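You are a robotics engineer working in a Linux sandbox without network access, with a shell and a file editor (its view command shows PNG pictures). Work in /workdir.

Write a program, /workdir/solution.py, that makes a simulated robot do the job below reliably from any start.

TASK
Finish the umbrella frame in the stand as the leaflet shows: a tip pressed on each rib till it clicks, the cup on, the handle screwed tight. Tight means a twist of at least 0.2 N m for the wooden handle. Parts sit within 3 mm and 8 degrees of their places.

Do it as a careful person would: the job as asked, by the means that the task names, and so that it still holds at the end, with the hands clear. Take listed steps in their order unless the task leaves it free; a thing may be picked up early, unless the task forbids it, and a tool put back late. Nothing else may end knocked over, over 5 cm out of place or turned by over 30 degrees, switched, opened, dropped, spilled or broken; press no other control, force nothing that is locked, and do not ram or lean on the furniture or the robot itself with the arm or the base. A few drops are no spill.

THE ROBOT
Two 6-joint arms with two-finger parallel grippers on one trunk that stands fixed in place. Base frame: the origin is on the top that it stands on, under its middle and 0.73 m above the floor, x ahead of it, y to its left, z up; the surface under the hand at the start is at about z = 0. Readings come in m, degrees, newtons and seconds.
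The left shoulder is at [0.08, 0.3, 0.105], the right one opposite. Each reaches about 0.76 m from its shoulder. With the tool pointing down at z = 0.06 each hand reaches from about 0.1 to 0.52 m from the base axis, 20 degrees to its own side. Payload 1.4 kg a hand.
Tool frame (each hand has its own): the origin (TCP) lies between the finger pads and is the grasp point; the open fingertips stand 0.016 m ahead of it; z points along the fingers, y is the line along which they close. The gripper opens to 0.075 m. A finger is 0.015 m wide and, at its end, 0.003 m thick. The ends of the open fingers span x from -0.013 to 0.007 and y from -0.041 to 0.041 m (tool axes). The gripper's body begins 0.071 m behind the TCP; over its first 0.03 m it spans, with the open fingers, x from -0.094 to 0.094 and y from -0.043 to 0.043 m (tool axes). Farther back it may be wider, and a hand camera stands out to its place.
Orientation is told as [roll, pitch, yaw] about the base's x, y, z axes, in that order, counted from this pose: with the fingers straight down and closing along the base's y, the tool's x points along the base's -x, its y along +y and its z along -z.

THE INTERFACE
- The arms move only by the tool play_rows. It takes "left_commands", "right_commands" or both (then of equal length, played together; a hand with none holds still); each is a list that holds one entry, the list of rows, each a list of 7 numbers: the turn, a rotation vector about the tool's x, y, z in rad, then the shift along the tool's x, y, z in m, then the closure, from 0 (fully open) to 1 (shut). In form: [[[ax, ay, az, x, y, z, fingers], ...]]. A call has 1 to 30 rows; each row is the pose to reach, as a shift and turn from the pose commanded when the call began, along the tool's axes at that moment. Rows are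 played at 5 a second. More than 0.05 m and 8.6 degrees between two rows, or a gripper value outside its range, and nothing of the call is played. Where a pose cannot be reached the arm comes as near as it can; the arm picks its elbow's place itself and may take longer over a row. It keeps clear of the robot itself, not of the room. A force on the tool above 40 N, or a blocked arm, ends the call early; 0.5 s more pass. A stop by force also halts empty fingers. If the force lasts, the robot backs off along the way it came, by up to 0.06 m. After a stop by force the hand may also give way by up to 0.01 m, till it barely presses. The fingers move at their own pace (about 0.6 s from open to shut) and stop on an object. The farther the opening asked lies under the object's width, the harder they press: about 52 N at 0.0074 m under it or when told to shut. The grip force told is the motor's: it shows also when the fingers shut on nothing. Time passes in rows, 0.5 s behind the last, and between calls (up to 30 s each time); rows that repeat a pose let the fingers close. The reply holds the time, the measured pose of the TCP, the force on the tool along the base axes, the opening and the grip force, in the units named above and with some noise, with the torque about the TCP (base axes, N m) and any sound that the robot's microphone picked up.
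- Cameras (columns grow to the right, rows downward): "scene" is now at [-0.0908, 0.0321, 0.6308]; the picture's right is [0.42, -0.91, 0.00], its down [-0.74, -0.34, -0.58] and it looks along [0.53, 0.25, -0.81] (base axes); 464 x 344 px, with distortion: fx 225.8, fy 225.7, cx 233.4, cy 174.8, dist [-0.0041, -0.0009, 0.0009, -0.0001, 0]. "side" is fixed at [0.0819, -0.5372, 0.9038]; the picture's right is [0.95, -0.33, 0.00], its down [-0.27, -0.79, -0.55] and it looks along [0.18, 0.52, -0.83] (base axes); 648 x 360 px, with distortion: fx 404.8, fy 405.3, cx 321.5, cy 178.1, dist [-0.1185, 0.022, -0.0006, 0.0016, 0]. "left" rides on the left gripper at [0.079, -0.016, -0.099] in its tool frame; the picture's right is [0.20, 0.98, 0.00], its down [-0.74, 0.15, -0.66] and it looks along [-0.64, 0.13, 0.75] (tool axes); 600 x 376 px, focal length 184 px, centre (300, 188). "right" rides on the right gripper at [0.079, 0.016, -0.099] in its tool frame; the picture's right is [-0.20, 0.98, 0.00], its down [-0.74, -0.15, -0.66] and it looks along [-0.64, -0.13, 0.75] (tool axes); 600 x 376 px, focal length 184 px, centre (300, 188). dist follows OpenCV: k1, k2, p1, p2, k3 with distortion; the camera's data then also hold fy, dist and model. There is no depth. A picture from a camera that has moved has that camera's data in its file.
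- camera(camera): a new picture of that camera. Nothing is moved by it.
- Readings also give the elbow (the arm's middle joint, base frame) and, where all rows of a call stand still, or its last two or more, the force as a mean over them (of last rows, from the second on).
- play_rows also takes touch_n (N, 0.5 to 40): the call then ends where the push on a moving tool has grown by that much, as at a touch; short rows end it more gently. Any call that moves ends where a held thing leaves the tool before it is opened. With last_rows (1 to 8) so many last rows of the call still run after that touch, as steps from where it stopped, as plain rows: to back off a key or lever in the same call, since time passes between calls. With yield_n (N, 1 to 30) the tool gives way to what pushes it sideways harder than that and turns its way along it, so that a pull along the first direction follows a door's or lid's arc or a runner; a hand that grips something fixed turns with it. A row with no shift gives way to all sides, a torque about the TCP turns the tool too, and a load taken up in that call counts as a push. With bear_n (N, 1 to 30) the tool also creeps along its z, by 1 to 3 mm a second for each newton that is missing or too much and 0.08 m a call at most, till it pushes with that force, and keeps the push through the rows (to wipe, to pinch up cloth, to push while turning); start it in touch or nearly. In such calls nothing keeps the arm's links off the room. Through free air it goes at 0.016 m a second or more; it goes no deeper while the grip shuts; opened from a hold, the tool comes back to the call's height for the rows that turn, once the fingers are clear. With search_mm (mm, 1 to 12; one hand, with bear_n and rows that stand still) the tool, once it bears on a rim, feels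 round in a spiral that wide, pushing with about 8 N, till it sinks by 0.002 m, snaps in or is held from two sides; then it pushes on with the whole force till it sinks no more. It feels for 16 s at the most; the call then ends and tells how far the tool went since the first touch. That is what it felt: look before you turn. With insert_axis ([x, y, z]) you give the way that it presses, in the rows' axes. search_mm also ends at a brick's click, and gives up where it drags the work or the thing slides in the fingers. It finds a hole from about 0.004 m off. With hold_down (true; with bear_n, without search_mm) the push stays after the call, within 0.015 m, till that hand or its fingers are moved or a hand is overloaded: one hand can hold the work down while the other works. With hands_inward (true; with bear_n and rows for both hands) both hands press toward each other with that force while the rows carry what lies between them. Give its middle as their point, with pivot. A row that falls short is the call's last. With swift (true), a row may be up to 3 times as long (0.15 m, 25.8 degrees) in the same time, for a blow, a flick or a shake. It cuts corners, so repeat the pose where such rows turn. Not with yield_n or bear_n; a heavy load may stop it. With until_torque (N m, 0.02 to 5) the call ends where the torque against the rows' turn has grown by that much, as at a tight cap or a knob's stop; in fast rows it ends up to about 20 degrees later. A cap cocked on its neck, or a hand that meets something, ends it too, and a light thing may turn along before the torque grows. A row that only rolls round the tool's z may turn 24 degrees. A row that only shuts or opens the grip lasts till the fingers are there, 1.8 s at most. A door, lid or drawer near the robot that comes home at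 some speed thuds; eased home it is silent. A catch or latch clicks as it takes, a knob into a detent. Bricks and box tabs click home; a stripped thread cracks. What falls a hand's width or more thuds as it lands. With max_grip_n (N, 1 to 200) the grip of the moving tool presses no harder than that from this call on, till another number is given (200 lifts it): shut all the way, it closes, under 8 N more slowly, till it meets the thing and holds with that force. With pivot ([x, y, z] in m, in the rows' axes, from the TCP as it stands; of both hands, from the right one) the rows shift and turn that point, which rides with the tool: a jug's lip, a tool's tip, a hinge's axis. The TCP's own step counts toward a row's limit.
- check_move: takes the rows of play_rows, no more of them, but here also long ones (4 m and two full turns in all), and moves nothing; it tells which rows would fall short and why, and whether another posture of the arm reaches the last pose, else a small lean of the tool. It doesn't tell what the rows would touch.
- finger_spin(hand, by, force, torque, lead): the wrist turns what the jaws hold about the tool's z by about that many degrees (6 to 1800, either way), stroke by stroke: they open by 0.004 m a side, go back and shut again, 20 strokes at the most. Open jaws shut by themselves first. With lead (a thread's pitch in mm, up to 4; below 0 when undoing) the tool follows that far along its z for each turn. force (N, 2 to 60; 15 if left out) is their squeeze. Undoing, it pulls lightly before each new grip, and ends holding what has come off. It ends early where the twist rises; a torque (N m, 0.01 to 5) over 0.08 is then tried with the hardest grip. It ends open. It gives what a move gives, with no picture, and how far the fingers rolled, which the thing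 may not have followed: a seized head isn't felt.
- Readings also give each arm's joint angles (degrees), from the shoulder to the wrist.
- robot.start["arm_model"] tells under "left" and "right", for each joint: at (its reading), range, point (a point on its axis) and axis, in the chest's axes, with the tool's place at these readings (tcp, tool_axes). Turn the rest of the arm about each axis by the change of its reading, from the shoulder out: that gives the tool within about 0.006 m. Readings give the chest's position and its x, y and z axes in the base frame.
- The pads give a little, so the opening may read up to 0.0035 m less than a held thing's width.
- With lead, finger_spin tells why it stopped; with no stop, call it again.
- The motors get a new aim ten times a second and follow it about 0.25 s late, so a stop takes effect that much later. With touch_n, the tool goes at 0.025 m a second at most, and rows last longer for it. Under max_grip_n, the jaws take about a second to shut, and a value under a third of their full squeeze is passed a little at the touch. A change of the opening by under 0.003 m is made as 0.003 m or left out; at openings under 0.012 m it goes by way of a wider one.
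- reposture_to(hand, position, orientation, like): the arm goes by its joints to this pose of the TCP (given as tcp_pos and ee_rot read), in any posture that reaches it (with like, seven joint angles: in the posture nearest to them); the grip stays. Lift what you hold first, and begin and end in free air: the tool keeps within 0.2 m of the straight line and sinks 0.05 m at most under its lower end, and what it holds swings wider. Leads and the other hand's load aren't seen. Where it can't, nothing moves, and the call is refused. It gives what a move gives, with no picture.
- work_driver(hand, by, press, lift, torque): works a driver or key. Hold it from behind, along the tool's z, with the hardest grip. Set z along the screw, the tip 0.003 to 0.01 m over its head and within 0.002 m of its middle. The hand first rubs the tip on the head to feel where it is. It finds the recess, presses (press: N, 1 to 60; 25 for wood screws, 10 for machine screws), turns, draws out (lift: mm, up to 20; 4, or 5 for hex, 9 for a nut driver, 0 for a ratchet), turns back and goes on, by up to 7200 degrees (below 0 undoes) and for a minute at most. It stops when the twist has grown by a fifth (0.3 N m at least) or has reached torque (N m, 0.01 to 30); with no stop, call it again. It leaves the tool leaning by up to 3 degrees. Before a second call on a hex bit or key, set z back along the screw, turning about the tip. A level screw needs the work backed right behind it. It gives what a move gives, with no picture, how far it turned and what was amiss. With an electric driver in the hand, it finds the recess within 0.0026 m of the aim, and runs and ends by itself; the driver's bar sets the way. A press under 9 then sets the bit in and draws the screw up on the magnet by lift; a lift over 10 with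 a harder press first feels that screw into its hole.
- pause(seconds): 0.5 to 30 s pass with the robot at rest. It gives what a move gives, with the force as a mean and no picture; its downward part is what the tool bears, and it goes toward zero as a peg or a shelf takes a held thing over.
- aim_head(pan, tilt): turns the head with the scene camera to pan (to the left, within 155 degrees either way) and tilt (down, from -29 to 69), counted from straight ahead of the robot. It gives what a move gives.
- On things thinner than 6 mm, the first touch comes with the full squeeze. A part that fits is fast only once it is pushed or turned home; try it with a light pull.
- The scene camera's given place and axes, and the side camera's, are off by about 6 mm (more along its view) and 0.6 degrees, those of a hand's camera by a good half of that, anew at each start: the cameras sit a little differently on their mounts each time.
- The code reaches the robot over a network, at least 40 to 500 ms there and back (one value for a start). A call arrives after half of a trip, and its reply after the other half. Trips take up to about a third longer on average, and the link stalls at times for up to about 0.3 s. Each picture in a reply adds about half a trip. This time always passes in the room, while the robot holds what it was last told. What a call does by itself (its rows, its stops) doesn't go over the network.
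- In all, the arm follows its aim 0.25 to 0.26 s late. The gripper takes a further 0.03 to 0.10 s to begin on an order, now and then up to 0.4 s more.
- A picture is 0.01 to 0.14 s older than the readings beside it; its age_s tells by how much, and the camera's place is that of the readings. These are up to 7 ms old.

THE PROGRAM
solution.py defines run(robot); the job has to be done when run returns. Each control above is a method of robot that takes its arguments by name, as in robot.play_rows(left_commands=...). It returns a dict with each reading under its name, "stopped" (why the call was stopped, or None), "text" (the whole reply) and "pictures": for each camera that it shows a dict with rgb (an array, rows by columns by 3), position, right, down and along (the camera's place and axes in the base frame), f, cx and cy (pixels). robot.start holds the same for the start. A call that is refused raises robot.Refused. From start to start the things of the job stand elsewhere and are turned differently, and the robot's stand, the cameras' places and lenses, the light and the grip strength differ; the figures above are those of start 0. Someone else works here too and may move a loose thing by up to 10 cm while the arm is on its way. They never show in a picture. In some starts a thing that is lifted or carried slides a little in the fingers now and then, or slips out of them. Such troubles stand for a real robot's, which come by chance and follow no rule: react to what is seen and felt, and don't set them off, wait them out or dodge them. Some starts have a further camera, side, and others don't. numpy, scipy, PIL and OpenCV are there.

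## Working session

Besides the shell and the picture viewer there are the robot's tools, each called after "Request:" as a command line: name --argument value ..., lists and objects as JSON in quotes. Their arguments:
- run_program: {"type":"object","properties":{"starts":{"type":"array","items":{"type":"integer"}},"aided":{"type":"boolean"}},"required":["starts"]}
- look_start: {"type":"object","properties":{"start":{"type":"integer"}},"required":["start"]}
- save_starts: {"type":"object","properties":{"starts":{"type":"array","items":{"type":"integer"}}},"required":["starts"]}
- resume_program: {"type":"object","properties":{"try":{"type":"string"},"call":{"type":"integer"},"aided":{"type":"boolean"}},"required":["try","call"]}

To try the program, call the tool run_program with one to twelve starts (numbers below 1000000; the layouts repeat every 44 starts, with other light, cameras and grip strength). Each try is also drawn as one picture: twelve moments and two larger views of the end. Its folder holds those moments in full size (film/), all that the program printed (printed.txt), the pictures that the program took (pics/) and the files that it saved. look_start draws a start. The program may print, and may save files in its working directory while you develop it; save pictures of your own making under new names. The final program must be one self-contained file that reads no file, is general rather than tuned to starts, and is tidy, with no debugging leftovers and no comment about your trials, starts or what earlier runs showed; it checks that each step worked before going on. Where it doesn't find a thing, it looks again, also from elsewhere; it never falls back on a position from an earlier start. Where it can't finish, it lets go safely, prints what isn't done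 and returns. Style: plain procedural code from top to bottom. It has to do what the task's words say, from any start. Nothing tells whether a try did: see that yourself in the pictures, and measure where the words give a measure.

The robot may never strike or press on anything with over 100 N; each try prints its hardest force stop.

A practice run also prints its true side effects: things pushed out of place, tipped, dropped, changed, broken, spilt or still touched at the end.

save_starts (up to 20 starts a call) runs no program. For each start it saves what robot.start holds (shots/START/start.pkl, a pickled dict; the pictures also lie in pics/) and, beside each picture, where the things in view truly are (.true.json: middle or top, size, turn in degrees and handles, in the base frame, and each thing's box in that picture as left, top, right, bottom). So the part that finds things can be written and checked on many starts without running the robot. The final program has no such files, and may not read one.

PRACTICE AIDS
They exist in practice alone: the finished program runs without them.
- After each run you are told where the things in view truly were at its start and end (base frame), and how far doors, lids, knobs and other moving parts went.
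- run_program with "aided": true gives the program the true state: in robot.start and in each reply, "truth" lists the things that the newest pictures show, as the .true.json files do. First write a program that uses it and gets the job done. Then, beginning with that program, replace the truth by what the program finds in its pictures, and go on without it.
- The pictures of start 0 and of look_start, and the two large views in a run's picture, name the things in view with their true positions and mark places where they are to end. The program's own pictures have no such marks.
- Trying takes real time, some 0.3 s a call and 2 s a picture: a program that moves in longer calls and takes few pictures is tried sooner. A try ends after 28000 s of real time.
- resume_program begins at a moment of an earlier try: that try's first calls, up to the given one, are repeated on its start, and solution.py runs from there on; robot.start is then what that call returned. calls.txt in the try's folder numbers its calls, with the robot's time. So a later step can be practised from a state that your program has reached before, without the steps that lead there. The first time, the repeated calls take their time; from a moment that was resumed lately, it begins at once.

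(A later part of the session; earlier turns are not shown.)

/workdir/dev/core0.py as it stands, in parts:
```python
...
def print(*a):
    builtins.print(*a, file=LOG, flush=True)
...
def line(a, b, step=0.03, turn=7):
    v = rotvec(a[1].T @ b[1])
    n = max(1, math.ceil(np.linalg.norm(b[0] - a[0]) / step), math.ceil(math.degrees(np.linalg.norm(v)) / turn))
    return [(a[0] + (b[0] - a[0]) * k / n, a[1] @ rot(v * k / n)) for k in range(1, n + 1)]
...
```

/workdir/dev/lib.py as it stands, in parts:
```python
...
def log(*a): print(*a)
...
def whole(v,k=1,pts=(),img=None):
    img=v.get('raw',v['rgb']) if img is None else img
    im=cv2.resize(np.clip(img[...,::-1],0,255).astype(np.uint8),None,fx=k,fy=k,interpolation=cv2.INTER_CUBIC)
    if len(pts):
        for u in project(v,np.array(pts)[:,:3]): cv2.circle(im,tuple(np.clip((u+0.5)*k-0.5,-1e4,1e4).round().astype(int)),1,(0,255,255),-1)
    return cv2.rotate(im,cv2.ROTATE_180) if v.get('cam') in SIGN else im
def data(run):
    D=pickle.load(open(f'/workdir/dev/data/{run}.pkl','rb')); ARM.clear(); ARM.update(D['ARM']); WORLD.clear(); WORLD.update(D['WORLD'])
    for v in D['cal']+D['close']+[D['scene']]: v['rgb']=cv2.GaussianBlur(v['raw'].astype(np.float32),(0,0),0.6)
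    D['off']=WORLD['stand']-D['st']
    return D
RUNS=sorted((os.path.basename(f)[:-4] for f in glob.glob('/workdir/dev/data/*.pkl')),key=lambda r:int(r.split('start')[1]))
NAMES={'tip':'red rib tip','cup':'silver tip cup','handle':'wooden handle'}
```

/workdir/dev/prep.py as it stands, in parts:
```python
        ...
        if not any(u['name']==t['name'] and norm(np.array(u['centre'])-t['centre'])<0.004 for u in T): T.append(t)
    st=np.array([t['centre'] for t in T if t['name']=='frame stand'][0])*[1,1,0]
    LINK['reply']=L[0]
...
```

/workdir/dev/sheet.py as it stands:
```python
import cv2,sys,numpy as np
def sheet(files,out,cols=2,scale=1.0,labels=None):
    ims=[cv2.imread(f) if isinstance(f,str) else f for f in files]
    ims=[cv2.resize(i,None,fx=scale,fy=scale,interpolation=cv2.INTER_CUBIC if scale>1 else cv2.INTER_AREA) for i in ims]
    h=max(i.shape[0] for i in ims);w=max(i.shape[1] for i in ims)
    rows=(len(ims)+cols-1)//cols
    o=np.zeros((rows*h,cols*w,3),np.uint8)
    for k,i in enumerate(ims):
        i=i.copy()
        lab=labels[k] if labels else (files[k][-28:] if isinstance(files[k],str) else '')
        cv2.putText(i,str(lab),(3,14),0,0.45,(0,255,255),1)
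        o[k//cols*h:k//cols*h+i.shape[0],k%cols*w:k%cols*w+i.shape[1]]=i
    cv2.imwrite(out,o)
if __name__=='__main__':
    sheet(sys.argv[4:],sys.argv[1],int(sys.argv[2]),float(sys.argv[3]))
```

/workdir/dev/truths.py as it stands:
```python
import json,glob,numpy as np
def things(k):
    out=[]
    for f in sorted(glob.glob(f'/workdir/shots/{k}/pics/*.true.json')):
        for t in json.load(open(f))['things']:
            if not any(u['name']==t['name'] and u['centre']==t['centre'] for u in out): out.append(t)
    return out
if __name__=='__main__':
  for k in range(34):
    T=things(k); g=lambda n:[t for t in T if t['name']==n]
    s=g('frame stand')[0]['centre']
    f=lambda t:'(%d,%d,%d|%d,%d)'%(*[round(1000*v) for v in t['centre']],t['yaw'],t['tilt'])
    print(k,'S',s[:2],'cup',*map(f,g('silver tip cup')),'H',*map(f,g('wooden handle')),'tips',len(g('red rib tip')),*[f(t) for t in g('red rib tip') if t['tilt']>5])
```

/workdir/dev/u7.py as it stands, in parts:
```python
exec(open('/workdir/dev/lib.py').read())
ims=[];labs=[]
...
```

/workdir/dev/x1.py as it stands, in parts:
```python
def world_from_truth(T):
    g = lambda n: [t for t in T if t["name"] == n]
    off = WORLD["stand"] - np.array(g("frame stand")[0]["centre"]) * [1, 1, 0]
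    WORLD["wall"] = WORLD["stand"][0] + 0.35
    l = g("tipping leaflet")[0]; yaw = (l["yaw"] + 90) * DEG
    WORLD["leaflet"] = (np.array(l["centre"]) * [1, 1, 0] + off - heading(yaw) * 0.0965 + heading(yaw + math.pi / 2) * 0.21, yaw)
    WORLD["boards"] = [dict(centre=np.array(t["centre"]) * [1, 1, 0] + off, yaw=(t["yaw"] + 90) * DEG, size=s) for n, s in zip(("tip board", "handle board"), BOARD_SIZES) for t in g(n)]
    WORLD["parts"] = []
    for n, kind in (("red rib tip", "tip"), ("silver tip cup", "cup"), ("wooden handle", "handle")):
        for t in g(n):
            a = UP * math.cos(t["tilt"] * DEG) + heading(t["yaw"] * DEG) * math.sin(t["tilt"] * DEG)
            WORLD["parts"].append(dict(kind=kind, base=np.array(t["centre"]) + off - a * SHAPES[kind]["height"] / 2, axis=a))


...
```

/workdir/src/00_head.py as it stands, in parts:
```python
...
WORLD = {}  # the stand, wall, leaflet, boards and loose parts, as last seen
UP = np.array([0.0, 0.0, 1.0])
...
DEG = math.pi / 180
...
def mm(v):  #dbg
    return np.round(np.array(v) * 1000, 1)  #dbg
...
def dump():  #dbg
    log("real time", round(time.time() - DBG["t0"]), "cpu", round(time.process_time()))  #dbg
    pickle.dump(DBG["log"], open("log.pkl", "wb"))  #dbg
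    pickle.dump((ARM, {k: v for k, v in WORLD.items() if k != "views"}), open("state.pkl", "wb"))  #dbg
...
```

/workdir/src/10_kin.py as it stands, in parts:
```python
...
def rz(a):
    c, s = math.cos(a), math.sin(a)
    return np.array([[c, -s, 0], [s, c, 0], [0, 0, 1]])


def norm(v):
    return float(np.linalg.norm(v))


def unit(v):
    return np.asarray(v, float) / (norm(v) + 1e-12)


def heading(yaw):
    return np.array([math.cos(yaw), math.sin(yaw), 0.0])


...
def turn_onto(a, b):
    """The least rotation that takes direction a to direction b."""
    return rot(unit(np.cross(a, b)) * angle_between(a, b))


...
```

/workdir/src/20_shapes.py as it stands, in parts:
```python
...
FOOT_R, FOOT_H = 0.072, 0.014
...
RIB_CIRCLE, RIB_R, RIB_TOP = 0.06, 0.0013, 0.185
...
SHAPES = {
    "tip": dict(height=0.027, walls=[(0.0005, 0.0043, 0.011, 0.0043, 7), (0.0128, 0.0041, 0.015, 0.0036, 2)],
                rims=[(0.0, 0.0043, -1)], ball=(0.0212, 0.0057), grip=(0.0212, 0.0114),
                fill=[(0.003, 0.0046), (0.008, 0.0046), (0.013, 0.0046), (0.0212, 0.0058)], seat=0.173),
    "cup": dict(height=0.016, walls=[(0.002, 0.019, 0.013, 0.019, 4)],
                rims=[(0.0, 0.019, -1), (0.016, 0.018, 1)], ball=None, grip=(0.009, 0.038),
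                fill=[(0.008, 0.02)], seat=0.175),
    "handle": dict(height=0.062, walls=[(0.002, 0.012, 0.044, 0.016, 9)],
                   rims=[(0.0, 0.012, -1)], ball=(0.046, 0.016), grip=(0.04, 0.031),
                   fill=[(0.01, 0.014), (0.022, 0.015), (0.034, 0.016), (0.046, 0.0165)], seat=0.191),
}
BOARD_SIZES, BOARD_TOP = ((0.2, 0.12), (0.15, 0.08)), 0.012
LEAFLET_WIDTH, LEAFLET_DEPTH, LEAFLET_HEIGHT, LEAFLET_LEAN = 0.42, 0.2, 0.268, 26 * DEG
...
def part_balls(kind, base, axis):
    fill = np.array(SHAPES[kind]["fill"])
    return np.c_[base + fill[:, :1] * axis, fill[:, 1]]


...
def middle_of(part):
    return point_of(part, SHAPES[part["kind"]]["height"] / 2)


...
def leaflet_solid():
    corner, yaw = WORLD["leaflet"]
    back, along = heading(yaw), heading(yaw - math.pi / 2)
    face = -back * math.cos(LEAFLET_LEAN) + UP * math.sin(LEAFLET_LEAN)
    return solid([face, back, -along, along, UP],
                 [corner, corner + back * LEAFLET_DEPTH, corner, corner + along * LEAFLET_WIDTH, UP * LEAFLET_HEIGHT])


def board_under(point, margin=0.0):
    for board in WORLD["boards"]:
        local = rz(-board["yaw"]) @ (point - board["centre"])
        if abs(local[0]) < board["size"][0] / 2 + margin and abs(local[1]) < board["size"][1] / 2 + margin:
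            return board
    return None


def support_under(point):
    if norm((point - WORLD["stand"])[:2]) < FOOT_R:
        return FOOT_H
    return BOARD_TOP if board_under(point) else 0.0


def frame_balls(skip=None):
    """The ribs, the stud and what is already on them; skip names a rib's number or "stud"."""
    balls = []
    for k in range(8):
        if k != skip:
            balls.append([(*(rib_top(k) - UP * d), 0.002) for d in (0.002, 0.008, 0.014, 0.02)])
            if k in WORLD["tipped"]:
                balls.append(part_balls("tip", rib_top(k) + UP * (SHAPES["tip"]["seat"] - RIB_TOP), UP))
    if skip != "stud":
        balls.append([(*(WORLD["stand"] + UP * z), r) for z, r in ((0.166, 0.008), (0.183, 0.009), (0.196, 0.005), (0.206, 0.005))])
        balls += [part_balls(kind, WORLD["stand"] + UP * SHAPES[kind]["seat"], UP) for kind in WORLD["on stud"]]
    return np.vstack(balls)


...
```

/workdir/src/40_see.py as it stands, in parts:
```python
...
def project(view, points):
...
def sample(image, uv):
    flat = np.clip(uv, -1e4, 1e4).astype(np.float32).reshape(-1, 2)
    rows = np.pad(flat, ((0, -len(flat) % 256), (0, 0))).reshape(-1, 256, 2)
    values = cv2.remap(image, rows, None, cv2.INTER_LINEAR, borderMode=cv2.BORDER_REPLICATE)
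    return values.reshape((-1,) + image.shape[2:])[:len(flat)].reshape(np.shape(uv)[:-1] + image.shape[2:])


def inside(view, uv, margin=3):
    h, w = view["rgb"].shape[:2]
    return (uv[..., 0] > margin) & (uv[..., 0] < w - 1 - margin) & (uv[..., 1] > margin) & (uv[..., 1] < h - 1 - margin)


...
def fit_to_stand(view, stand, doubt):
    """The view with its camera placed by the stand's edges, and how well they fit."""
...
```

View /workdir/dev/a.png

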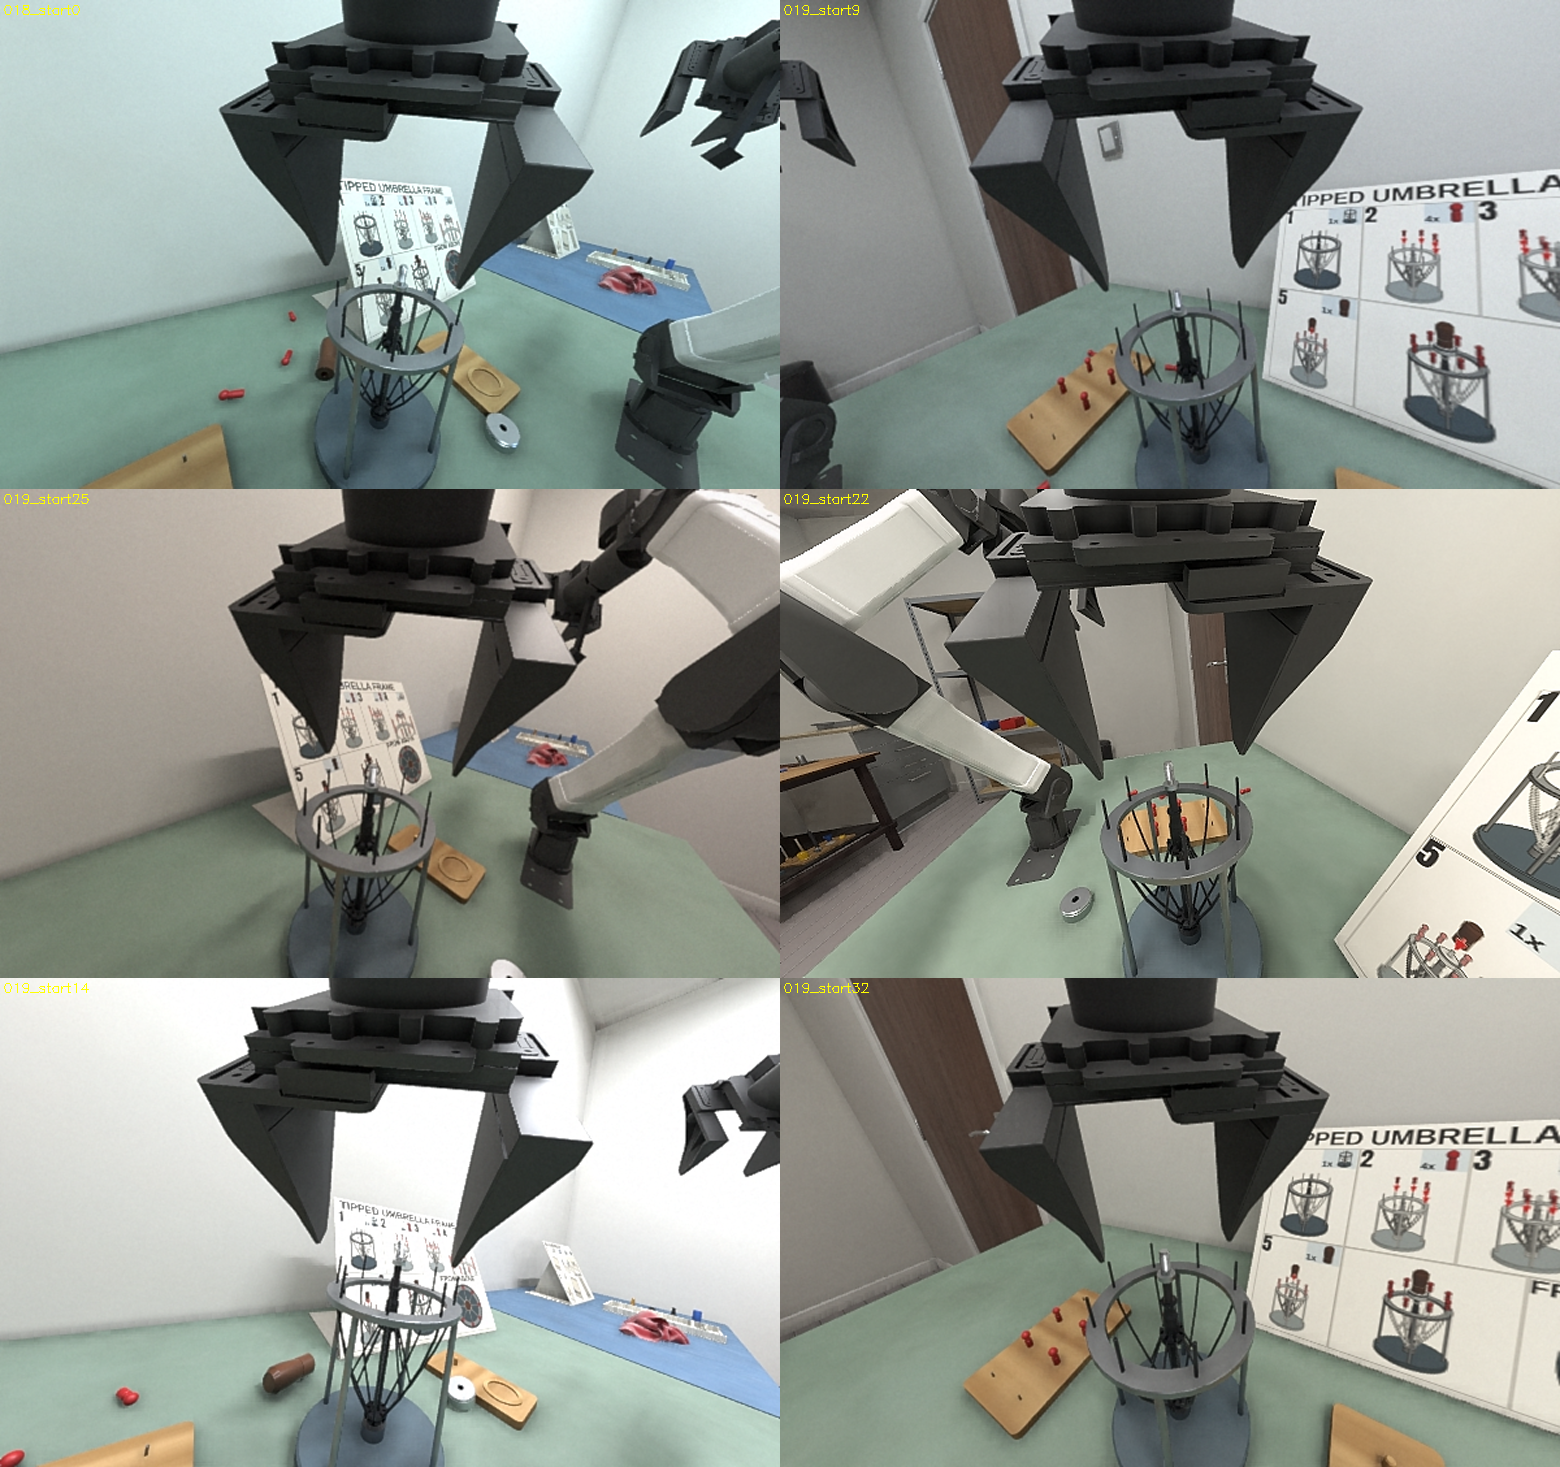

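```bash
cd /workdir; cat > src/55_find.py <<'E'


# ---------------------------------------------------------------- finding things

def stand_balls():
    ring = [(*(0.06 * heading(a) + UP * 0.154), 0.008) for a in np.arange(40) * math.pi / 20]
    cone = [(0, 0, z, r) for z, r in ((0.03, 0.012), (0.05, 0.014), (0.07, 0.016), (0.09, 0.016), (0.11, 0.014), (0.13, 0.01))]
    return np.array(ring + cone) + np.r_[WORLD["stand"], 0]


def blocked(eye, points, balls):
    """Which points lie behind one of the balls."""
    centres = balls[:, :3] - eye
    keep = np.linalg.norm(centres, axis=1) > balls[:, 3] + 0.03
    centres, radii = centres[keep], balls[keep, 3]
    far = np.linalg.norm(points - eye, axis=1, keepdims=True)
    along = (points - eye) / far @ centres.T
    return (((centres ** 2).sum(1) - along ** 2 < radii ** 2) & (along > 0) & (along < far)).any(1)
E
cat > dev/u8.py <<'E'
exec(open('/workdir/dev/lib.py').read())
import matplotlib; matplotlib.use('Agg'); import matplotlib.pyplot as plt
S={}
for run in RUNS:
    D=data(run); T=D['T']
    sc,s=fit_to_stand(D['scene'],WORLD['stand'],(0.007,0.011)); sc['cam']='scene'
    errs=[]
    for v in [sc]+D['close']+D['cal']:
        g=np.array([(x,y,0) for x in np.arange(0.08,0.56,0.015) for y in np.arange(-0.2,0.5,0.015)])
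        uv=project(v,g); ok=inside(v,uv)&(((g-v['p'])@v['R'])[:,2]>0.02)&~blocked(v['p'],g,np.vstack([v['arms'],stand_balls()]))
        col=sample(v['rgb'],uv[ok])+6; gr=np.log(col[:,1]**2/col[:,0]/col[:,2]); m=np.median(gr[gr>0.15]); tab=col[np.abs(gr-m)<0.08]
        ref=np.median(tab,0)
        def add(k,p):
            p=np.array(p)+D['off']; uv=project(v,p[None])
            if not inside(v,uv)[0] or ((p-v['p'])@v['R'])[2]<0.02 or blocked(v['p'],p[None],np.vstack([v['arms'],stand_balls()])*[1,1,1,1.3])[0]: return
            if v is not sc and norm(p-v['p'])>0.3: return
            c=np.log((sample(v['rgb'],uv)[0]+6)/ref); S.setdefault((k,v is sc),[]).append([c[0]-c[1],c[2]-c[1],c[1]])
        for t in T:
            if t['name']==NAMES['tip']: add('tip',t['centre'])
            if t['name']==NAMES['handle']:
                for d in np.r_[np.eye(3),-np.eye(3)]: add('handle',t['centre']+d*0.007)
            if t['name']==NAMES['cup']:
                for a in range(6): add('cup',t['centre']+heading(a)*0.011+UP*0.008)
            if t['name']=='tip board':
                for x in (-.09,-.05,0.05,.09):
                    for y in (-.05,0,.05): add('board',t['centre']+np.array([x,y,0.002]))
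            if t['name']=='frame stand':
                for a in range(6): add('foot',np.array(t['centre'])*[1,1,0]+heading(a)*0.05+UP*0.014)
        for c in np.log(col[::25]/ref): S.setdefault(('table',v is sc),[]).append([c[0]-c[1],c[2]-c[1],c[1]])
        S.setdefault(('ref',v is sc),[]).append([np.log(ref[0]/ref[1]),np.log(ref[2]/ref[1]),ref[1]])
fig,ax=plt.subplots(2,2,figsize=(15,11))
for j,scn in enumerate((True,False)):
    for k,c in (('table','g'),('board','orange'),('tip','r'),('handle','k'),('cup','c'),('foot','b')):
        X=np.array(S[(k,scn)]); ax[j,0].plot(X[:,0],X[:,1],'.',c=c,ms=3); ax[j,1].plot(X[:,0],X[:,2],'.',c=c,ms=3); print(scn,k,np.median(X,0),np.percentile(X,10,0),np.percentile(X,90,0))
    X=np.array(S[('ref',scn)]); print('ref',X.mean(0),X.std(0),X.min(0),X.max(0))
plt.tight_layout(); plt.savefig('dev/a.png',dpi=90)
E
python3 dev/u8.py
```

```text
Traceback (most recent call last):
  File "/workdir/dev/u8.py", line 2, in <module>
    import matplotlib; matplotlib.use('Agg'); import matplotlib.pyplot as plt
    ^^^^^^^^^^^^^^^^^
ModuleNotFoundError: No module named 'matplotlib'
```

```bash
cd /workdir; python3 - <<'E'
p='dev/u8.py'; t=open(p).read()
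t=t.replace("import matplotlib; matplotlib.use('Agg'); import matplotlib.pyplot as plt\n","")
t=t[:t.index('fig,ax=')]+'''
pickle.dump(S,open('dev/colours.pkl','wb'))
ims=[]
for j,scn in enumerate((True,False)):
    a=np.full((450,700,3),255,np.uint8);b=a.copy()
    for x in np.arange(-0.5,2.1,0.5):
        for im in (a,b): cv2.line(im,(int(150+x*270),0),(int(150+x*270),450),(200,200,200))
    for y in np.arange(-1.5,1.1,0.5):
        cv2.line(a,(0,int(180-y*300)),(700,int(180-y*300)),(200,200,200));cv2.line(b,(0,int(180-y*150)),(700,int(180-y*150)),(200,200,200))
    for k,c in (('table',(0,160,0)),('board',(0,160,255)),('tip',(0,0,255)),('handle',(0,0,0)),('cup',(255,200,0)),('foot',(255,0,0))):
        X=np.array(S[(k,scn)]); print(scn,k,np.median(X,0),np.percentile(X,10,0),np.percentile(X,90,0))
        for x in X[::max(1,len(X)//600)]:
            cv2.circle(a,(int(150+x[0]*270),int(180-x[1]*300)),1,c,-1); cv2.circle(b,(int(150+x[0]*270),int(180-x[2]*150)),1,c,-1)
    X=np.array(S[('ref',scn)]); print('ref',X.mean(0),X.std(0),X.min(0),X.max(0)); ims+=[a,b]
sheet(ims,'dev/a.png',2,1,['scene u-v','scene u-w','hand u-v','hand u-w'])
'''
open(p,'w').write(t)
E
python3 dev/u8.py
```

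```text
True table [ 0.0004  0.0042 -0.0033] [-0.0137 -0.1531 -0.2826] [0.277  0.0546 0.0724]
True board [ 0.3307 -0.2334 -0.0199] [ 0.3097 -0.2554 -0.0948] [ 0.3588 -0.2123  0.0569]
True tip [ 0.7658 -0.1881 -0.7195] [ 0.5642 -0.3096 -0.9724] [ 0.9961  0.0472 -0.5739]
True handle [ 0.4061 -0.0886 -0.7135] [ 0.2677 -0.1348 -1.098 ] [ 0.4488  0.022  -0.4138]
True cup [0.0988 0.1136 0.287 ] [0.0859 0.0797 0.1071] [0.1231 0.1354 0.5909]
True foot [-0.0122  0.1692 -0.4162] [-0.026   0.1547 -0.6106] [ 0.0048  0.1858 -0.3411]
ref [ -0.0957  -0.1345 134.582 ] [ 0.0356  0.0356 10.8861] [ -0.1477  -0.1956 115.7501] [ -0.034   -0.0839 158.5925]
False table [-0.0008  0.009  -0.0221] [-0.0217 -0.1896 -0.6789] [0.3018 0.0788 0.0929]
False board [ 0.3238 -0.2306 -0.0637] [ 0.2818 -0.2662 -0.4311] [ 0.3663 -0.1694  0.0656]
False tip [ 1.1013  0.0485 -1.1623] [ 0.5757 -0.1605 -1.5255] [ 1.2645  0.1215 -0.6294]
False handle [ 0.3447 -0.0622 -0.8999] [ 0.1749 -0.1796 -1.323 ] [ 0.4694  0.0195 -0.4094]
False cup [0.0889 0.1049 0.0691] [ 0.0558  0.0636 -0.2913] [0.1088 0.1351 0.4069]
False foot [-0.0113  0.1615 -0.4151] [-0.0424  0.0977 -0.7148] [ 0.0174  0.1881 -0.2333]
ref [ -0.0975  -0.1331 148.7708] [ 0.0415  0.0335 16.0473] [-0.2294 -0.2245 99.5844] [ -0.0072  -0.0494 211.6935]
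```

View /workdir/dev/a.png

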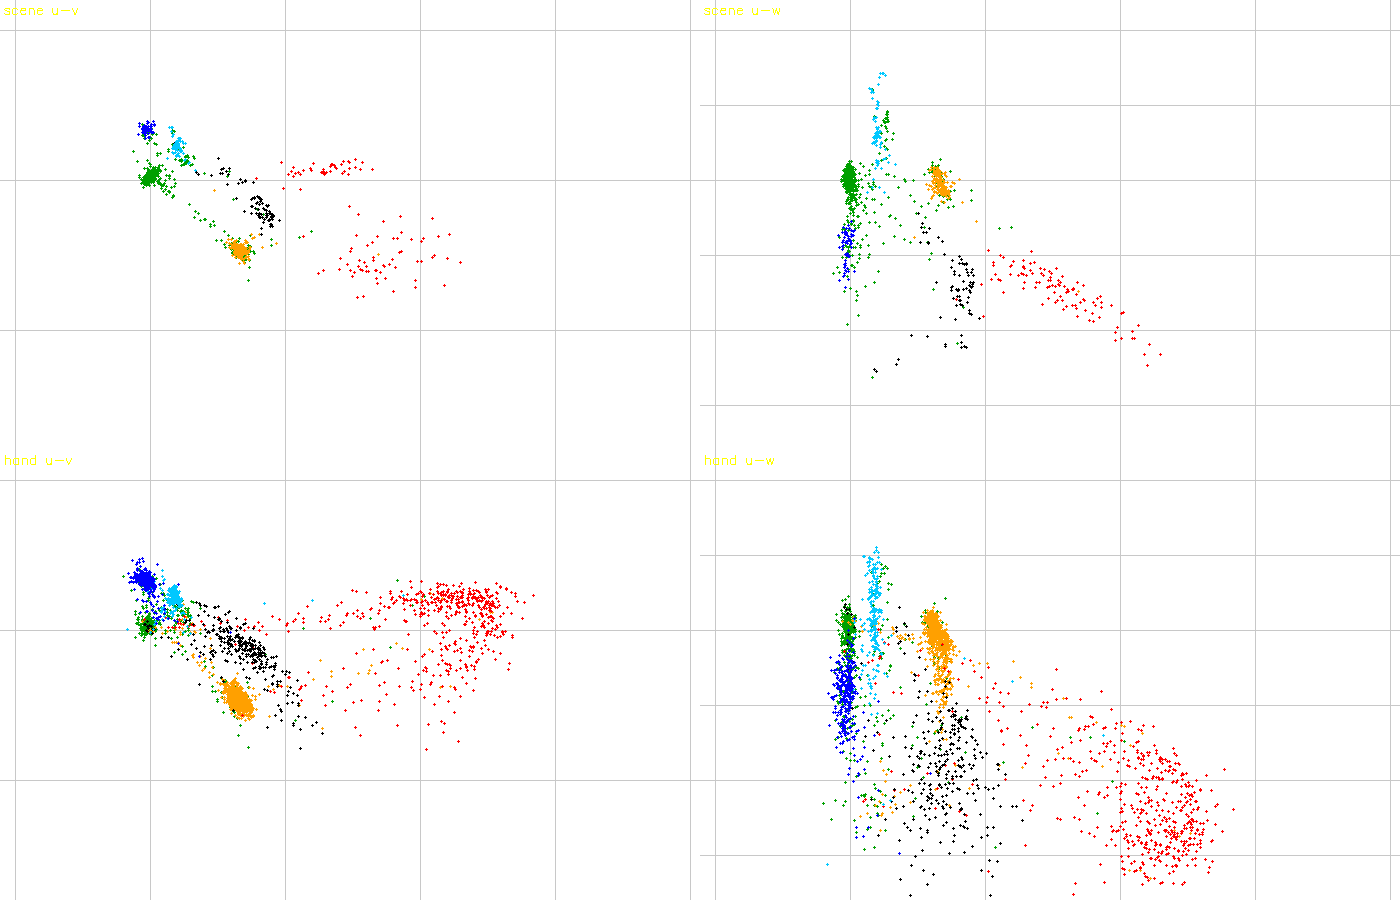

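```bash
cd /workdir; cat > src/55_find.py <<'E'


# ---------------------------------------------------------------- finding things

COUNT = {"tip": 8, "cup": 1, "handle": 1}
LYING = [math.cos(rise) * heading(yaw) + math.sin(rise) * UP for rise in np.radians([0, -22, 22]) for yaw in np.arange(20) * math.pi / 10]
STANDING = [UP] + [math.cos(0.42) * UP + math.sin(0.42) * heading(yaw) for yaw in np.arange(8) * math.pi / 4]


def ramp(x, low, high):
    return np.clip((x - low) / (high - low), 0, 1)


def level_grid(low, high, step, z=0.0):
    x, y = np.meshgrid(np.arange(low[0], high[0], step), np.arange(low[1], high[1], step), indexing="ij")
    return np.dstack([x, y, np.full(x.shape, z)])


def visible(view, points):
    """Which points are in the picture and not behind an arm, the frame or the leaflet."""
    eye, flat = view["p"], points.reshape(-1, 3)
    ring = [(*(RIB_CIRCLE * heading(a) + UP * 0.154), 0.008) for a in np.arange(40) * math.pi / 20]
    shaft = [(0, 0, z, 0.014) for z in np.arange(0.03, 0.15, 0.02)]
    balls = np.vstack([view["arms"], np.array(ring + shaft) + np.r_[WORLD["stand"], 0], frame_balls()])
    balls = balls[np.linalg.norm(balls[:, :3] - eye, axis=1) > balls[:, 3] + 0.03].astype(np.float32)
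    shown = inside(view, project(view, flat)) & ((flat - eye) @ view["R"][:, 2] > 0.02)
    sight, centres = (flat[shown] - eye).astype(np.float32), balls[:, :3] - eye.astype(np.float32)
    far = np.linalg.norm(sight, axis=1, keepdims=True)
    along = sight / far @ centres.T
    hidden = ((along > np.sqrt((centres ** 2).sum(1) - balls[:, 3] ** 2)) & (along < far)).any(1)
    if "leaflet" in WORLD:
        planes = leaflet_solid()[:5]
        toward, outside = sight @ planes[:, :3].T, planes[:, :3] @ eye - planes[:, 3] - 0.004
        t = -outside / (toward + 1e-9)
        hidden |= np.where(toward < 0, t, 0).max(1) < np.where(toward > 0, t, 1).min(1).clip(max=1)
    shown[shown] = ~hidden
    return shown.reshape(points.shape[:-1])


def colours(view):
    """How much each pixel looks like each thing, going by its colour against the table's."""
    if "colours" not in view:
        grid = level_grid((0.0, -0.45), (0.6, 0.55), 0.012)
        logs = np.log(view["rgb"] + 6)
        below = np.vstack([sample(logs, project(view, grid[visible(view, grid)])), np.log([[135, 149, 130]] * 20)])
        green = 2 * below[:, 1] - below[:, 0] - below[:, 2]
        logs = logs - np.median(below[np.abs(green - np.percentile(green, 75)) < 0.04], 0).astype(np.float32)
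        red, blue, light = logs[..., 0] - logs[..., 1], logs[..., 2] - logs[..., 1], logs[..., 1]
        view["colours"] = dict(
            table=ramp(np.hypot(red, blue), 0.1, 0.05), board=ramp(np.hypot(red - 0.33, blue + 0.23), 0.19, 0.11),
            cup=ramp(np.hypot(red - 0.09, blue - 0.105), 0.09, 0.05) * ramp(light, -0.65, -0.35), tip=ramp(red, 0.42, 0.7),
            handle=ramp(red, 0.12, 0.2) * ramp(red, 0.75, 0.55) * ramp(light, -0.1, -0.35) * ramp(red + 1.3 * blue, 0.04, 0.13))
    return view["colours"]


def seen_as(view, kind, points):
    return sample(colours(view)[kind], project(view, points))


def find_wall(view):
    """How far ahead the table ends."""
    grid = level_grid(WORLD["stand"][:2] + 0.1, WORLD["stand"][:2] + (0.6, 0.35), 0.005)
    shown = visible(view, grid)
    table = ((seen_as(view, "table", grid) - 0.4) * shown).sum(1)
    return float(grid[np.cumsum(table).argmax(), 0, 0])


def find_leaflet(views, near, reach, step):
    """The leaflet's front left corner and the way it leans, and how well its lower edges show there."""
    corners = level_grid(near[:2] - reach, near[:2] + reach, step).reshape(-1, 1, 3)
    best = (-1.0, None)
    for yaw in np.radians(np.arange(-16, 16.1, 1)):
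        along, rising = heading(yaw - math.pi / 2), heading(yaw) * math.sin(LEAFLET_LEAN) + UP * math.cos(LEAFLET_LEAN)
        edges = [(along * s, rising) for s in np.linspace(0.01, LEAFLET_WIDTH - 0.01, 14)]
        edges += [(along * s + rising * h, along * way) for h in (0.01, 0.03, 0.05) for s, way in ((0, 1), (LEAFLET_WIDTH, -1))]
        points, inward = np.array(edges).transpose(1, 0, 2)
        score = np.mean([sum(seen_as(view, "table", corners + points - d * inward) - seen_as(view, "table", corners + points + d * inward)
                             for d in (0.004, 0.01)).mean(1) for view in views], 0) / 2
        best = max(best, (float(score.max()), (corners[score.argmax(), 0], float(yaw))), key=lambda b: b[0])
    return best[1], best[0]


def find_boards(views, low, high, step, boards):
    """Fits the boards, each within so many degrees of its yaw, to the wood that the views show."""
    grid = level_grid(low, high, step)
    wood, weight = np.zeros(grid.shape[:2], np.float32), np.full(grid.shape[:2], 0.3, np.float32)
    for view in views:
        shown = visible(view, grid[::2, ::2] + UP * 0.006).repeat(2, 0).repeat(2, 1)[:grid.shape[0], :grid.shape[1]]
        footprint = np.minimum(*(seen_as(view, "board", grid + UP * z) for z in (0.001, BOARD_TOP)))
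        table = np.maximum(*(seen_as(view, "table", grid + UP * z) for z in (0.001, BOARD_TOP)))
        wood, weight = wood + shown * (footprint - table), weight + shown
    wood, found = (wood / weight).astype(np.float32), []
    for size, yaws in boards:
        half = int((math.hypot(*size) / 2 + 0.012) / step)
        around, best = level_grid((-half, -half), (half + 0.5, half + 0.5), 1)[..., :2] * step, (-1.0, None)
        for yaw in yaws:
            out = (np.abs(around @ rz(yaw)[:2, :2]) - np.array(size) / 2).max(2)
            kernel = (np.clip(-out / step, -0.5, 0.5) * np.where(out > 0, out < 0.012, 0.25 + 0.75 * (out > -0.012))).astype(np.float32)
            score = cv2.filter2D(wood, -1, kernel / np.abs(kernel).sum(), borderType=cv2.BORDER_CONSTANT)
            centre = grid.reshape(-1, 3)[score.argmax()]
            best = max(best, (float(score.max()), dict(centre=centre, yaw=float(yaw), size=size)), key=lambda b: b[0])
        found.append(dict(best[1], score=best[0]))
        wood[(np.abs((grid - best[1]["centre"]) @ rz(best[1]["yaw"]))[..., :2] < np.array(size) / 2).all(2)] = 0
    return found


def skin_balls(kind, axis):
    """Balls about a part's middle that fill what shows in its own colour; the cup's wall mirrors the table."""
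    if kind != "cup":
        return part_balls(kind, -axis * SHAPES[kind]["height"] / 2, axis)
    return np.array([(*(turn_onto(UP, axis) @ (0.0135 * heading(a) + UP * 0.0075)), 0.0055) for a in np.arange(12) * math.pi / 6])


def resting(kind, axis, middles):
    """The height of a part's middle where it rests with this axis on what is under it."""
    if kind == "cup":
        points = np.array([turn_onto(UP, axis) @ (0.019 * heading(a) - UP * 0.008) for a in np.arange(8) * math.pi / 4])
    else:
        shape, across = SHAPES[kind], unit(axis * axis[2] - UP)
        ends = [(h, r) for h, r, _ in shape["rims"]]
        points = np.array([(h - shape["height"] / 2) * axis + r * across for h, r in ends] + [b[:3] - UP * b[3] for b in skin_balls(kind, axis)[1:-1]]
                          + [(shape["ball"][0] - shape["height"] / 2) * axis - UP * shape["ball"][1]])
    return (support_under(middles[:, None] + points) - points[:, 2]).max(1)


def match_part(views, images, kind, seed):
    """The poses near a seed in which a resting part's silhouette best covers its colour, the best first."""
    shape = SHAPES[kind]
    step = 0.0012 if kind == "tip" else 0.0022
    half, reach = int(shape["height"] * 0.5 / step + 8), 11
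    half += 6 * (kind == "cup")
    middles = level_grid(seed[:2] - reach * step, seed[:2] + reach * step, step).reshape(-1, 3)
    axes = STANDING if kind == "cup" else [UP] + LYING[:None if support_under(seed + 0.04 * np.array(LYING[:20])).any() else 20]
    placed = [middles + np.outer(resting(kind, axis, middles), UP) for axis in axes]
    scores, weight = np.zeros((len(axes), len(middles))), 0.05
    for view, image in zip(views, images):
        u = unit(np.cross(seed - view["p"], view["R"][:, 1]))
        frame = np.array([u, unit(np.cross(seed - view["p"], u))])
        size = half + 3 * reach
        plane = level_grid((-size, -size), (size + 0.5, size + 0.5), 1)[..., :2] * step
        shown = visible(view, (seed + plane @ frame)[::3, ::3]).repeat(3, 0).repeat(3, 1)[:2 * size + 1, :2 * size + 1]
        share = shown[size - half:size + half, size - half:size + half].mean()
        if share < 0.3:
            continue
        patch = (sample(image, project(view, seed + plane @ frame)) * shown).astype(np.float32)
        inner, trust = plane[3 * reach:-3 * reach, 3 * reach:-3 * reach], min(1.0, 0.25 / norm(seed - view["p"]))
        weight += trust * share
        for i, axis in enumerate(axes):
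            balls = skin_balls(kind, axis)
            out = (np.linalg.norm(inner[:, :, None] - balls[:, :3] @ frame.T, axis=3) - balls[:, 3]).min(2)
            within, rim = ramp(out, step / 2, -step / 2), ramp(out, -step / 2, step / 2) * (out < 3.5 * step)
            response = cv2.filter2D(patch, -1, (within / within.sum() - rim / rim.sum()).astype(np.float32))
            scores[i] += trust * sample(response, ((placed[i] - seed) @ frame.T / step + size)[:, ::-1])
    poses = []
    for axis, points, score in zip(axes, placed, scores / weight):
        score = score - 0.3 * np.abs(points[:, 2] - points[:, 2].min()) - 0.04 * (0.1 < abs(axis[2]) < 0.95)
        poses.append(dict(kind=kind, base=points[score.argmax()] - axis * shape["height"] / 2, axis=axis, score=float(score.max())))
    return sorted(poses, key=lambda pose: -pose["score"])


def find_parts(views, kind, low, high, most):
    """The parts of one kind that the views show within a rectangle of the table, each as a list of likely poses."""
    images = [colours(view)[kind].copy() for view in views]
    step, size = (0.003, 0.003) if kind == "tip" else (0.005, 0.008)
    grid = level_grid(low, high, step)
    grid[..., 2] = support_under(grid) + {"tip": 0.006, "cup": 0.016, "handle": 0.015}[kind]
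    pixels = [project(view, grid) for view in views]
    shown = [visible(view, grid[::2, ::2]).repeat(2, 0).repeat(2, 1)[:grid.shape[0], :grid.shape[1]] for view in views]
    untried, found = (grid[..., 0] < WORLD["wall"] - 0.02), []
    for _ in range(most + 4):
        evidence = sum(s * sample(image, uv) for s, image, uv in zip(shown, images, pixels)) / (sum(shown) + 0.2)
        evidence = cv2.GaussianBlur(evidence.astype(np.float32), (0, 0), size / step) * untried
        if evidence.max() < 0.12:
            break
        seed = grid.reshape(-1, 3)[evidence.argmax()]
        poses = match_part(views, images, kind, seed)
        untried &= np.linalg.norm(grid - seed, axis=2) > 2.5 * size
        if poses[0]["score"] > {"tip": 0.14, "cup": 0.25, "handle": 0.25}[kind]:
            found.append(poses)
            for view, image in zip(views, images):
                for ball in skin_balls(kind, poses[0]["axis"]) + np.r_[middle_of(poses[0]), 0]:
                    radius = (ball[3] + 0.003) * view["f"][0] / max((ball[:3] - view["p"]) @ view["R"][:, 2], 0.03)
                    cv2.circle(image, tuple(np.clip(project(view, ball[:3]), -1e4, 1e4).round().astype(int)), int(radius + 1.5), 0, -1)
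    return sorted(found, key=lambda poses: -poses[0]["score"])[:most]
E
python3 - <<'E'
p='/workdir/src/20_shapes.py'; t=open(p).read()
a=t.index('def board_under'); b=t.index('def frame_balls')
t=t[:a]+'''def support_under(points):
    """The height of the table, a board or the stand's foot under points."""
    height = FOOT_H * (np.linalg.norm((points - WORLD["stand"])[..., :2], axis=-1) < FOOT_R)
    for board in WORLD["boards"]:
        local = (points - board["centre"]) @ rz(board["yaw"])
        height = np.maximum(height, BOARD_TOP * (np.abs(local[..., :2]) < np.array(board["size"]) / 2).all(-1))
    return height


'''+t[b:]
t=t.replace('''    "handle": dict(height=0.062, walls=[(0.002, 0.012, 0.044, 0.016, 9)],
                   rims=[(0.0, 0.012, -1)], ball=(0.046, 0.016), grip=(0.04, 0.031),
                   fill=[(0.01, 0.014), (0.022, 0.015), (0.034, 0.016), (0.046, 0.0165)], seat=0.191),''','''    "handle": dict(height=0.062, walls=[(0.002, 0.0135, 0.024, 0.0135, 5), (0.028, 0.0138, 0.046, 0.016, 5)],
                   rims=[(0.0, 0.0135, -1)], ball=(0.047, 0.0158), grip=(0.04, 0.031),
                   fill=[(0.01, 0.0138), (0.018, 0.0138), (0.027, 0.014), (0.037, 0.0152), (0.047, 0.016)], seat=0.191),''')
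open(p,'w').write(t)
E
cat > dev/u9.py <<'E'
exec(open('/workdir/dev/lib.py').read())
for run in RUNS:
    D=data(run); T=D['T']; g=lambda n:[t for t in T if t['name']==n][0]; t0=time.time()
    sc,s=fit_to_stand(D['scene'],WORLD['stand'],(0.007,0.011))
    del WORLD['leaflet']; WORLD['boards']=[]; WORLD['parts']=[]
    WORLD['wall']=find_wall(sc)
    (c,yaw),ls=find_leaflet([sc],WORLD['stand']+[0.13,-0.05,0],0.12,0.005); WORLD['leaflet']=(c,yaw)
    l=g('tipping leaflet'); ty=(l['yaw']+90)*DEG; tc=np.array(l['centre'])*[1,1,0]+D['off']-heading(ty)*0.0965+heading(ty+math.pi/2)*0.21
    t1=time.time()
    views=[sc]+D['cal']
    B=find_boards(views,(0.0,-0.5),(WORLD['wall'],0.55),0.003,[(s,np.radians(np.arange(-90,90,2))) for s in BOARD_SIZES]); WORLD['boards']=B
    print(run,'wall',mm(WORLD['wall']-WORLD['stand'][0]),'leaflet',mm(c-tc)[:2],round((yaw-ty)/DEG),round(ls,2),'boards',*[(mm(b['centre']-g(n)['centre']-D['off'])[:2].tolist(),round(b['yaw']/DEG-g(n)['yaw']-90),round(b['score'],2)) for b,n in zip(B,('tip board','handle board'))],round(t1-t0,1),round(time.time()-t1,1))
    for kind in SHAPES:
        t1=time.time(); F=find_parts(views,kind,(0.0,-0.5),(WORLD['wall'],0.58),COUNT[kind]+2)
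        C=np.array([t['centre'] for t in T if t['name']==NAMES[kind]])+D['off']
        d=cdist([middle_of(f[0]) for f in F],C) if F else np.ones((1,len(C)))
        print('    ',kind,len(C),' '.join('%.2f:%d'%(f[0]['score'],1000*x.min()) for f,x in zip(F,d)),'MISSED',mm(C[d.min(0)>0.015]).tolist(),round(time.time()-t1,1))
E
python3 dev/u9.py
```

```text
018_start0 wall 360.0 leaflet [ 4.4 -4.8] 0 0.79 boards ([0.1, 0.8], 0, 0.78) ([-0.9, -2.2], 0, 0.75) 0.4 0.9
     tip 8 0.74:0 0.71:0 0.70:0 0.70:0 0.61:1 0.59:1 0.56:1 0.53:1 MISSED [] 3.4
     cup 1 0.83:1 0.29:578 0.28:603 MISSED [] 1.2
     handle 1 0.69:1 MISSED [] 3.5
019_start1 wall 360.0 leaflet [-1.9  0.8] -1 0.66 boards ([1.3, 1.0], 0, 0.75) ([0.3, -0.0], 0, 0.68) 0.4 0.8
     tip 8 0.69:1 0.69:2 0.68:1 0.65:1 0.63:1 0.63:1 0.56:2 0.53:1 MISSED [] 3.0
     cup 1 0.75:0 0.33:605 0.32:538 MISSED [] 1.1
     handle 1 0.89:3 0.43:266 0.38:179 MISSED [] 0.8
018_start2 wall 360.0 leaflet [-5.8  0.7] 0 0.56 boards ([-0.6, 2.2], 0, 0.75) ([0.4, -2.8], 1, 0.72) 0.4 0.9
     tip 8 0.87:1 0.75:1 0.75:1 0.71:0 0.70:1 0.67:1 0.55:0 0.38:9 0.16:249 MISSED [] 3.9
     cup 1 0.69:0 0.32:563 0.30:524 MISSED [] 1.1
     handle 1 0.68:7 MISSED [] 4.3
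019_start4 wall 355.0 leaflet [-1.1 -3.8] 1 0.83 boards ([1.5, -0.4], 0, 0.76) ([2.5, -3.4], -1, 0.65) 0.4 0.8
     tip 8 0.86:1 0.75:0 0.72:0 0.71:1 0.66:1 0.60:1 0.60:1 0.59:1 MISSED [] 3.9
     cup 1 0.66:2 0.52:391 0.39:231 MISSED [] 1.1
     handle 1 0.57:5 MISSED [] 3.5
019_start9 wall 360.0 leaflet [ 0.6 -1.2] 0 0.86 boards ([-0.5, 2.7], 0, 0.77) ([-1.5, -2.3], -1, 0.74) 0.4 0.8
     tip 8 0.78:1 0.77:1 0.71:0 0.70:0 0.66:0 0.54:6 0.53:1 0.51:1 MISSED [] 3.4
     cup 1 0.49:1 0.48:181 0.43:246 MISSED [] 0.9
     handle 1 0.88:1 MISSED [] 3.5
019_start12 wall 360.0 leaflet [1.5 0. ] 0 0.75 boards ([0.8, -0.7], 0, 0.74) ([-0.2, -0.7], 0, 0.78) 0.4 0.8
     tip 8 0.80:0 0.79:0 0.77:0 0.67:1 0.64:0 0.61:2 0.57:0 0.54:1 MISSED [] 3.7
     cup 1 0.68:0 0.59:519 MISSED [] 1.0
     handle 1 0.61:3 MISSED [] 2.9
019_start14 wall 360.0 leaflet [ 2.  -0.9] 0 0.85 boards ([0.1, 0.6], 0, 0.79) ([2.1, -1.4], 1, 0.73) 0.4 0.9
     tip 8 0.84:0 0.74:1 0.68:0 0.66:1 0.49:1 0.49:6 0.47:1 0.33:1 MISSED [] 2.8
     cup 1 0.75:6 0.56:232 0.52:291 MISSED [] 0.9
     handle 1 0.78:1 MISSED [] 3.1
019_start17 wall 360.0 leaflet [ 3.1 -0.2] -1 0.95 boards ([-0.3, 2.1], 0, 0.76) ([1.7, -0.9], -1, 0.79) 0.4 0.8
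     tip 8 0.80:1 0.71:1 0.68:1 0.63:1 0.62:1 0.62:1 0.57:1 0.54:1 MISSED [] 2.9
     cup 1 0.70:531 0.69:7 0.41:796 MISSED [] 0.9
     handle 1 0.62:4 MISSED [] 2.5
019_start21 wall 360.0 leaflet [-0.2 -3.7] 0 0.87 boards ([0.3, -0.3], 0, 0.77) ([1.3, -1.3], 0, 0.7) 0.4 0.8
     tip 8 0.82:0 0.80:0 0.73:0 0.59:1 0.58:1 0.58:1 0.53:0 0.44:1 0.20:144 MISSED [] 4.0
     cup 1 0.70:1 MISSED [] 1.1
     handle 1 0.78:3 0.42:330 0.30:455 MISSED [] 1.9
019_start22 wall 360.0 leaflet [ 0.6 -1.2] 0 0.88 boards ([0.8, 1.4], 0, 0.77) ([0.8, -1.6], 0, 0.7) 0.4 0.8
     tip 8 0.74:1 0.72:1 0.72:0 0.71:1 0.66:1 0.66:1 0.62:0 0.46:1 MISSED [] 2.5
     cup 1 0.82:389 0.61:0 0.48:488 MISSED [] 1.0
     handle 1 0.78:1 MISSED [] 2.4
019_start25 wall 365.0 leaflet [1.5 2. ] -1 0.78 boards ([0.2, 2.2], 0, 0.73) ([0.2, -1.8], 0, 0.76) 0.4 0.7
     tip 8 0.70:0 0.69:1 0.65:0 0.57:1 0.56:1 0.53:1 0.51:0 0.40:1 0.17:39 MISSED [] 2.8
     cup 1 0.66:0 MISSED [] 1.0
     handle 1 0.62:1 MISSED [] 2.5
019_start28 wall 360.0 leaflet [ 3.8 -3.5] -1 0.76 boards ([-0.6, 1.4], 0, 0.79) ([0.4, -0.6], 2, 0.64) 0.4 0.8
     tip 8 0.64:1 0.62:2 0.58:0 0.58:1 0.55:0 0.55:1 0.48:1 0.41:2 MISSED [] 3.5
     cup 1 0.85:210 0.74:0 0.53:209 MISSED [] 0.8
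     handle 1 0.83:3 MISSED [] 3.5
019_start29 wall 360.0 leaflet [ 1.4 -0.7] 0 0.81 boards ([-1.2, 0.2], 0, 0.74) ([-1.2, -1.8], 1, 0.7) 0.4 0.8
     tip 8 0.82:3 0.72:1 0.69:1 0.69:2 0.67:1 0.64:1 0.63:0 0.52:1 MISSED [] 4.8
     cup 1 0.66:1 0.62:509 0.26:533 MISSED [] 1.0
     handle 1 0.85:2 0.37:289 0.33:279 MISSED [] 2.9
019_start32 wall 365.0 leaflet [ 6.8 -1.7] -1 0.8 boards ([-0.1, 1.9], 0, 0.79) ([2.9, -2.1], -1, 0.76) 0.4 0.9
     tip 8 0.83:2 0.75:1 0.68:2 0.68:1 0.57:0 0.30:8 0.19:2 0.15:1 MISSED [] 2.1
     cup 1 0.47:1 0.27:669 MISSED [] 1.2
     handle 1 0.81:2 0.29:213 MISSED [] 0.5
```

```bash
cd /workdir; cat > dev/u10.py <<'E'
exec(open('/workdir/dev/lib.py').read())
ims=[];labs=[]
for run in ('019_start17','019_start22','019_start28','019_start32','019_start29','019_start14'):
    D=data(run); T=D['T']
    sc,s=fit_to_stand(D['scene'],WORLD['stand'],(0.007,0.011)); views=[sc]+D['cal']
    pts=[]
    for kind in SHAPES:
        F=find_parts(views,kind,(0.0,-0.5),(WORLD['wall'],0.58),COUNT[kind]+2)
        pts+=[(kind,f[0]) for f in F]
    im=whole(sc,1.6)
    for k,f in pts:
        u=(project(sc,middle_of(f))*1.6).astype(int); cv2.putText(im,'%s%d'%(k[0],f['score']*100),(int(u[0])+3,int(u[1])-4),0,0.4,(255,0,255),1); cv2.circle(im,(int(u[0]),int(u[1])),1,(255,255,0),-1)
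    ims.append(im[100:]);labs.append(run)
sheet(ims,'dev/a.png',2,1,labs)
E
python3 dev/u10.py
```

```text
(no output)
```

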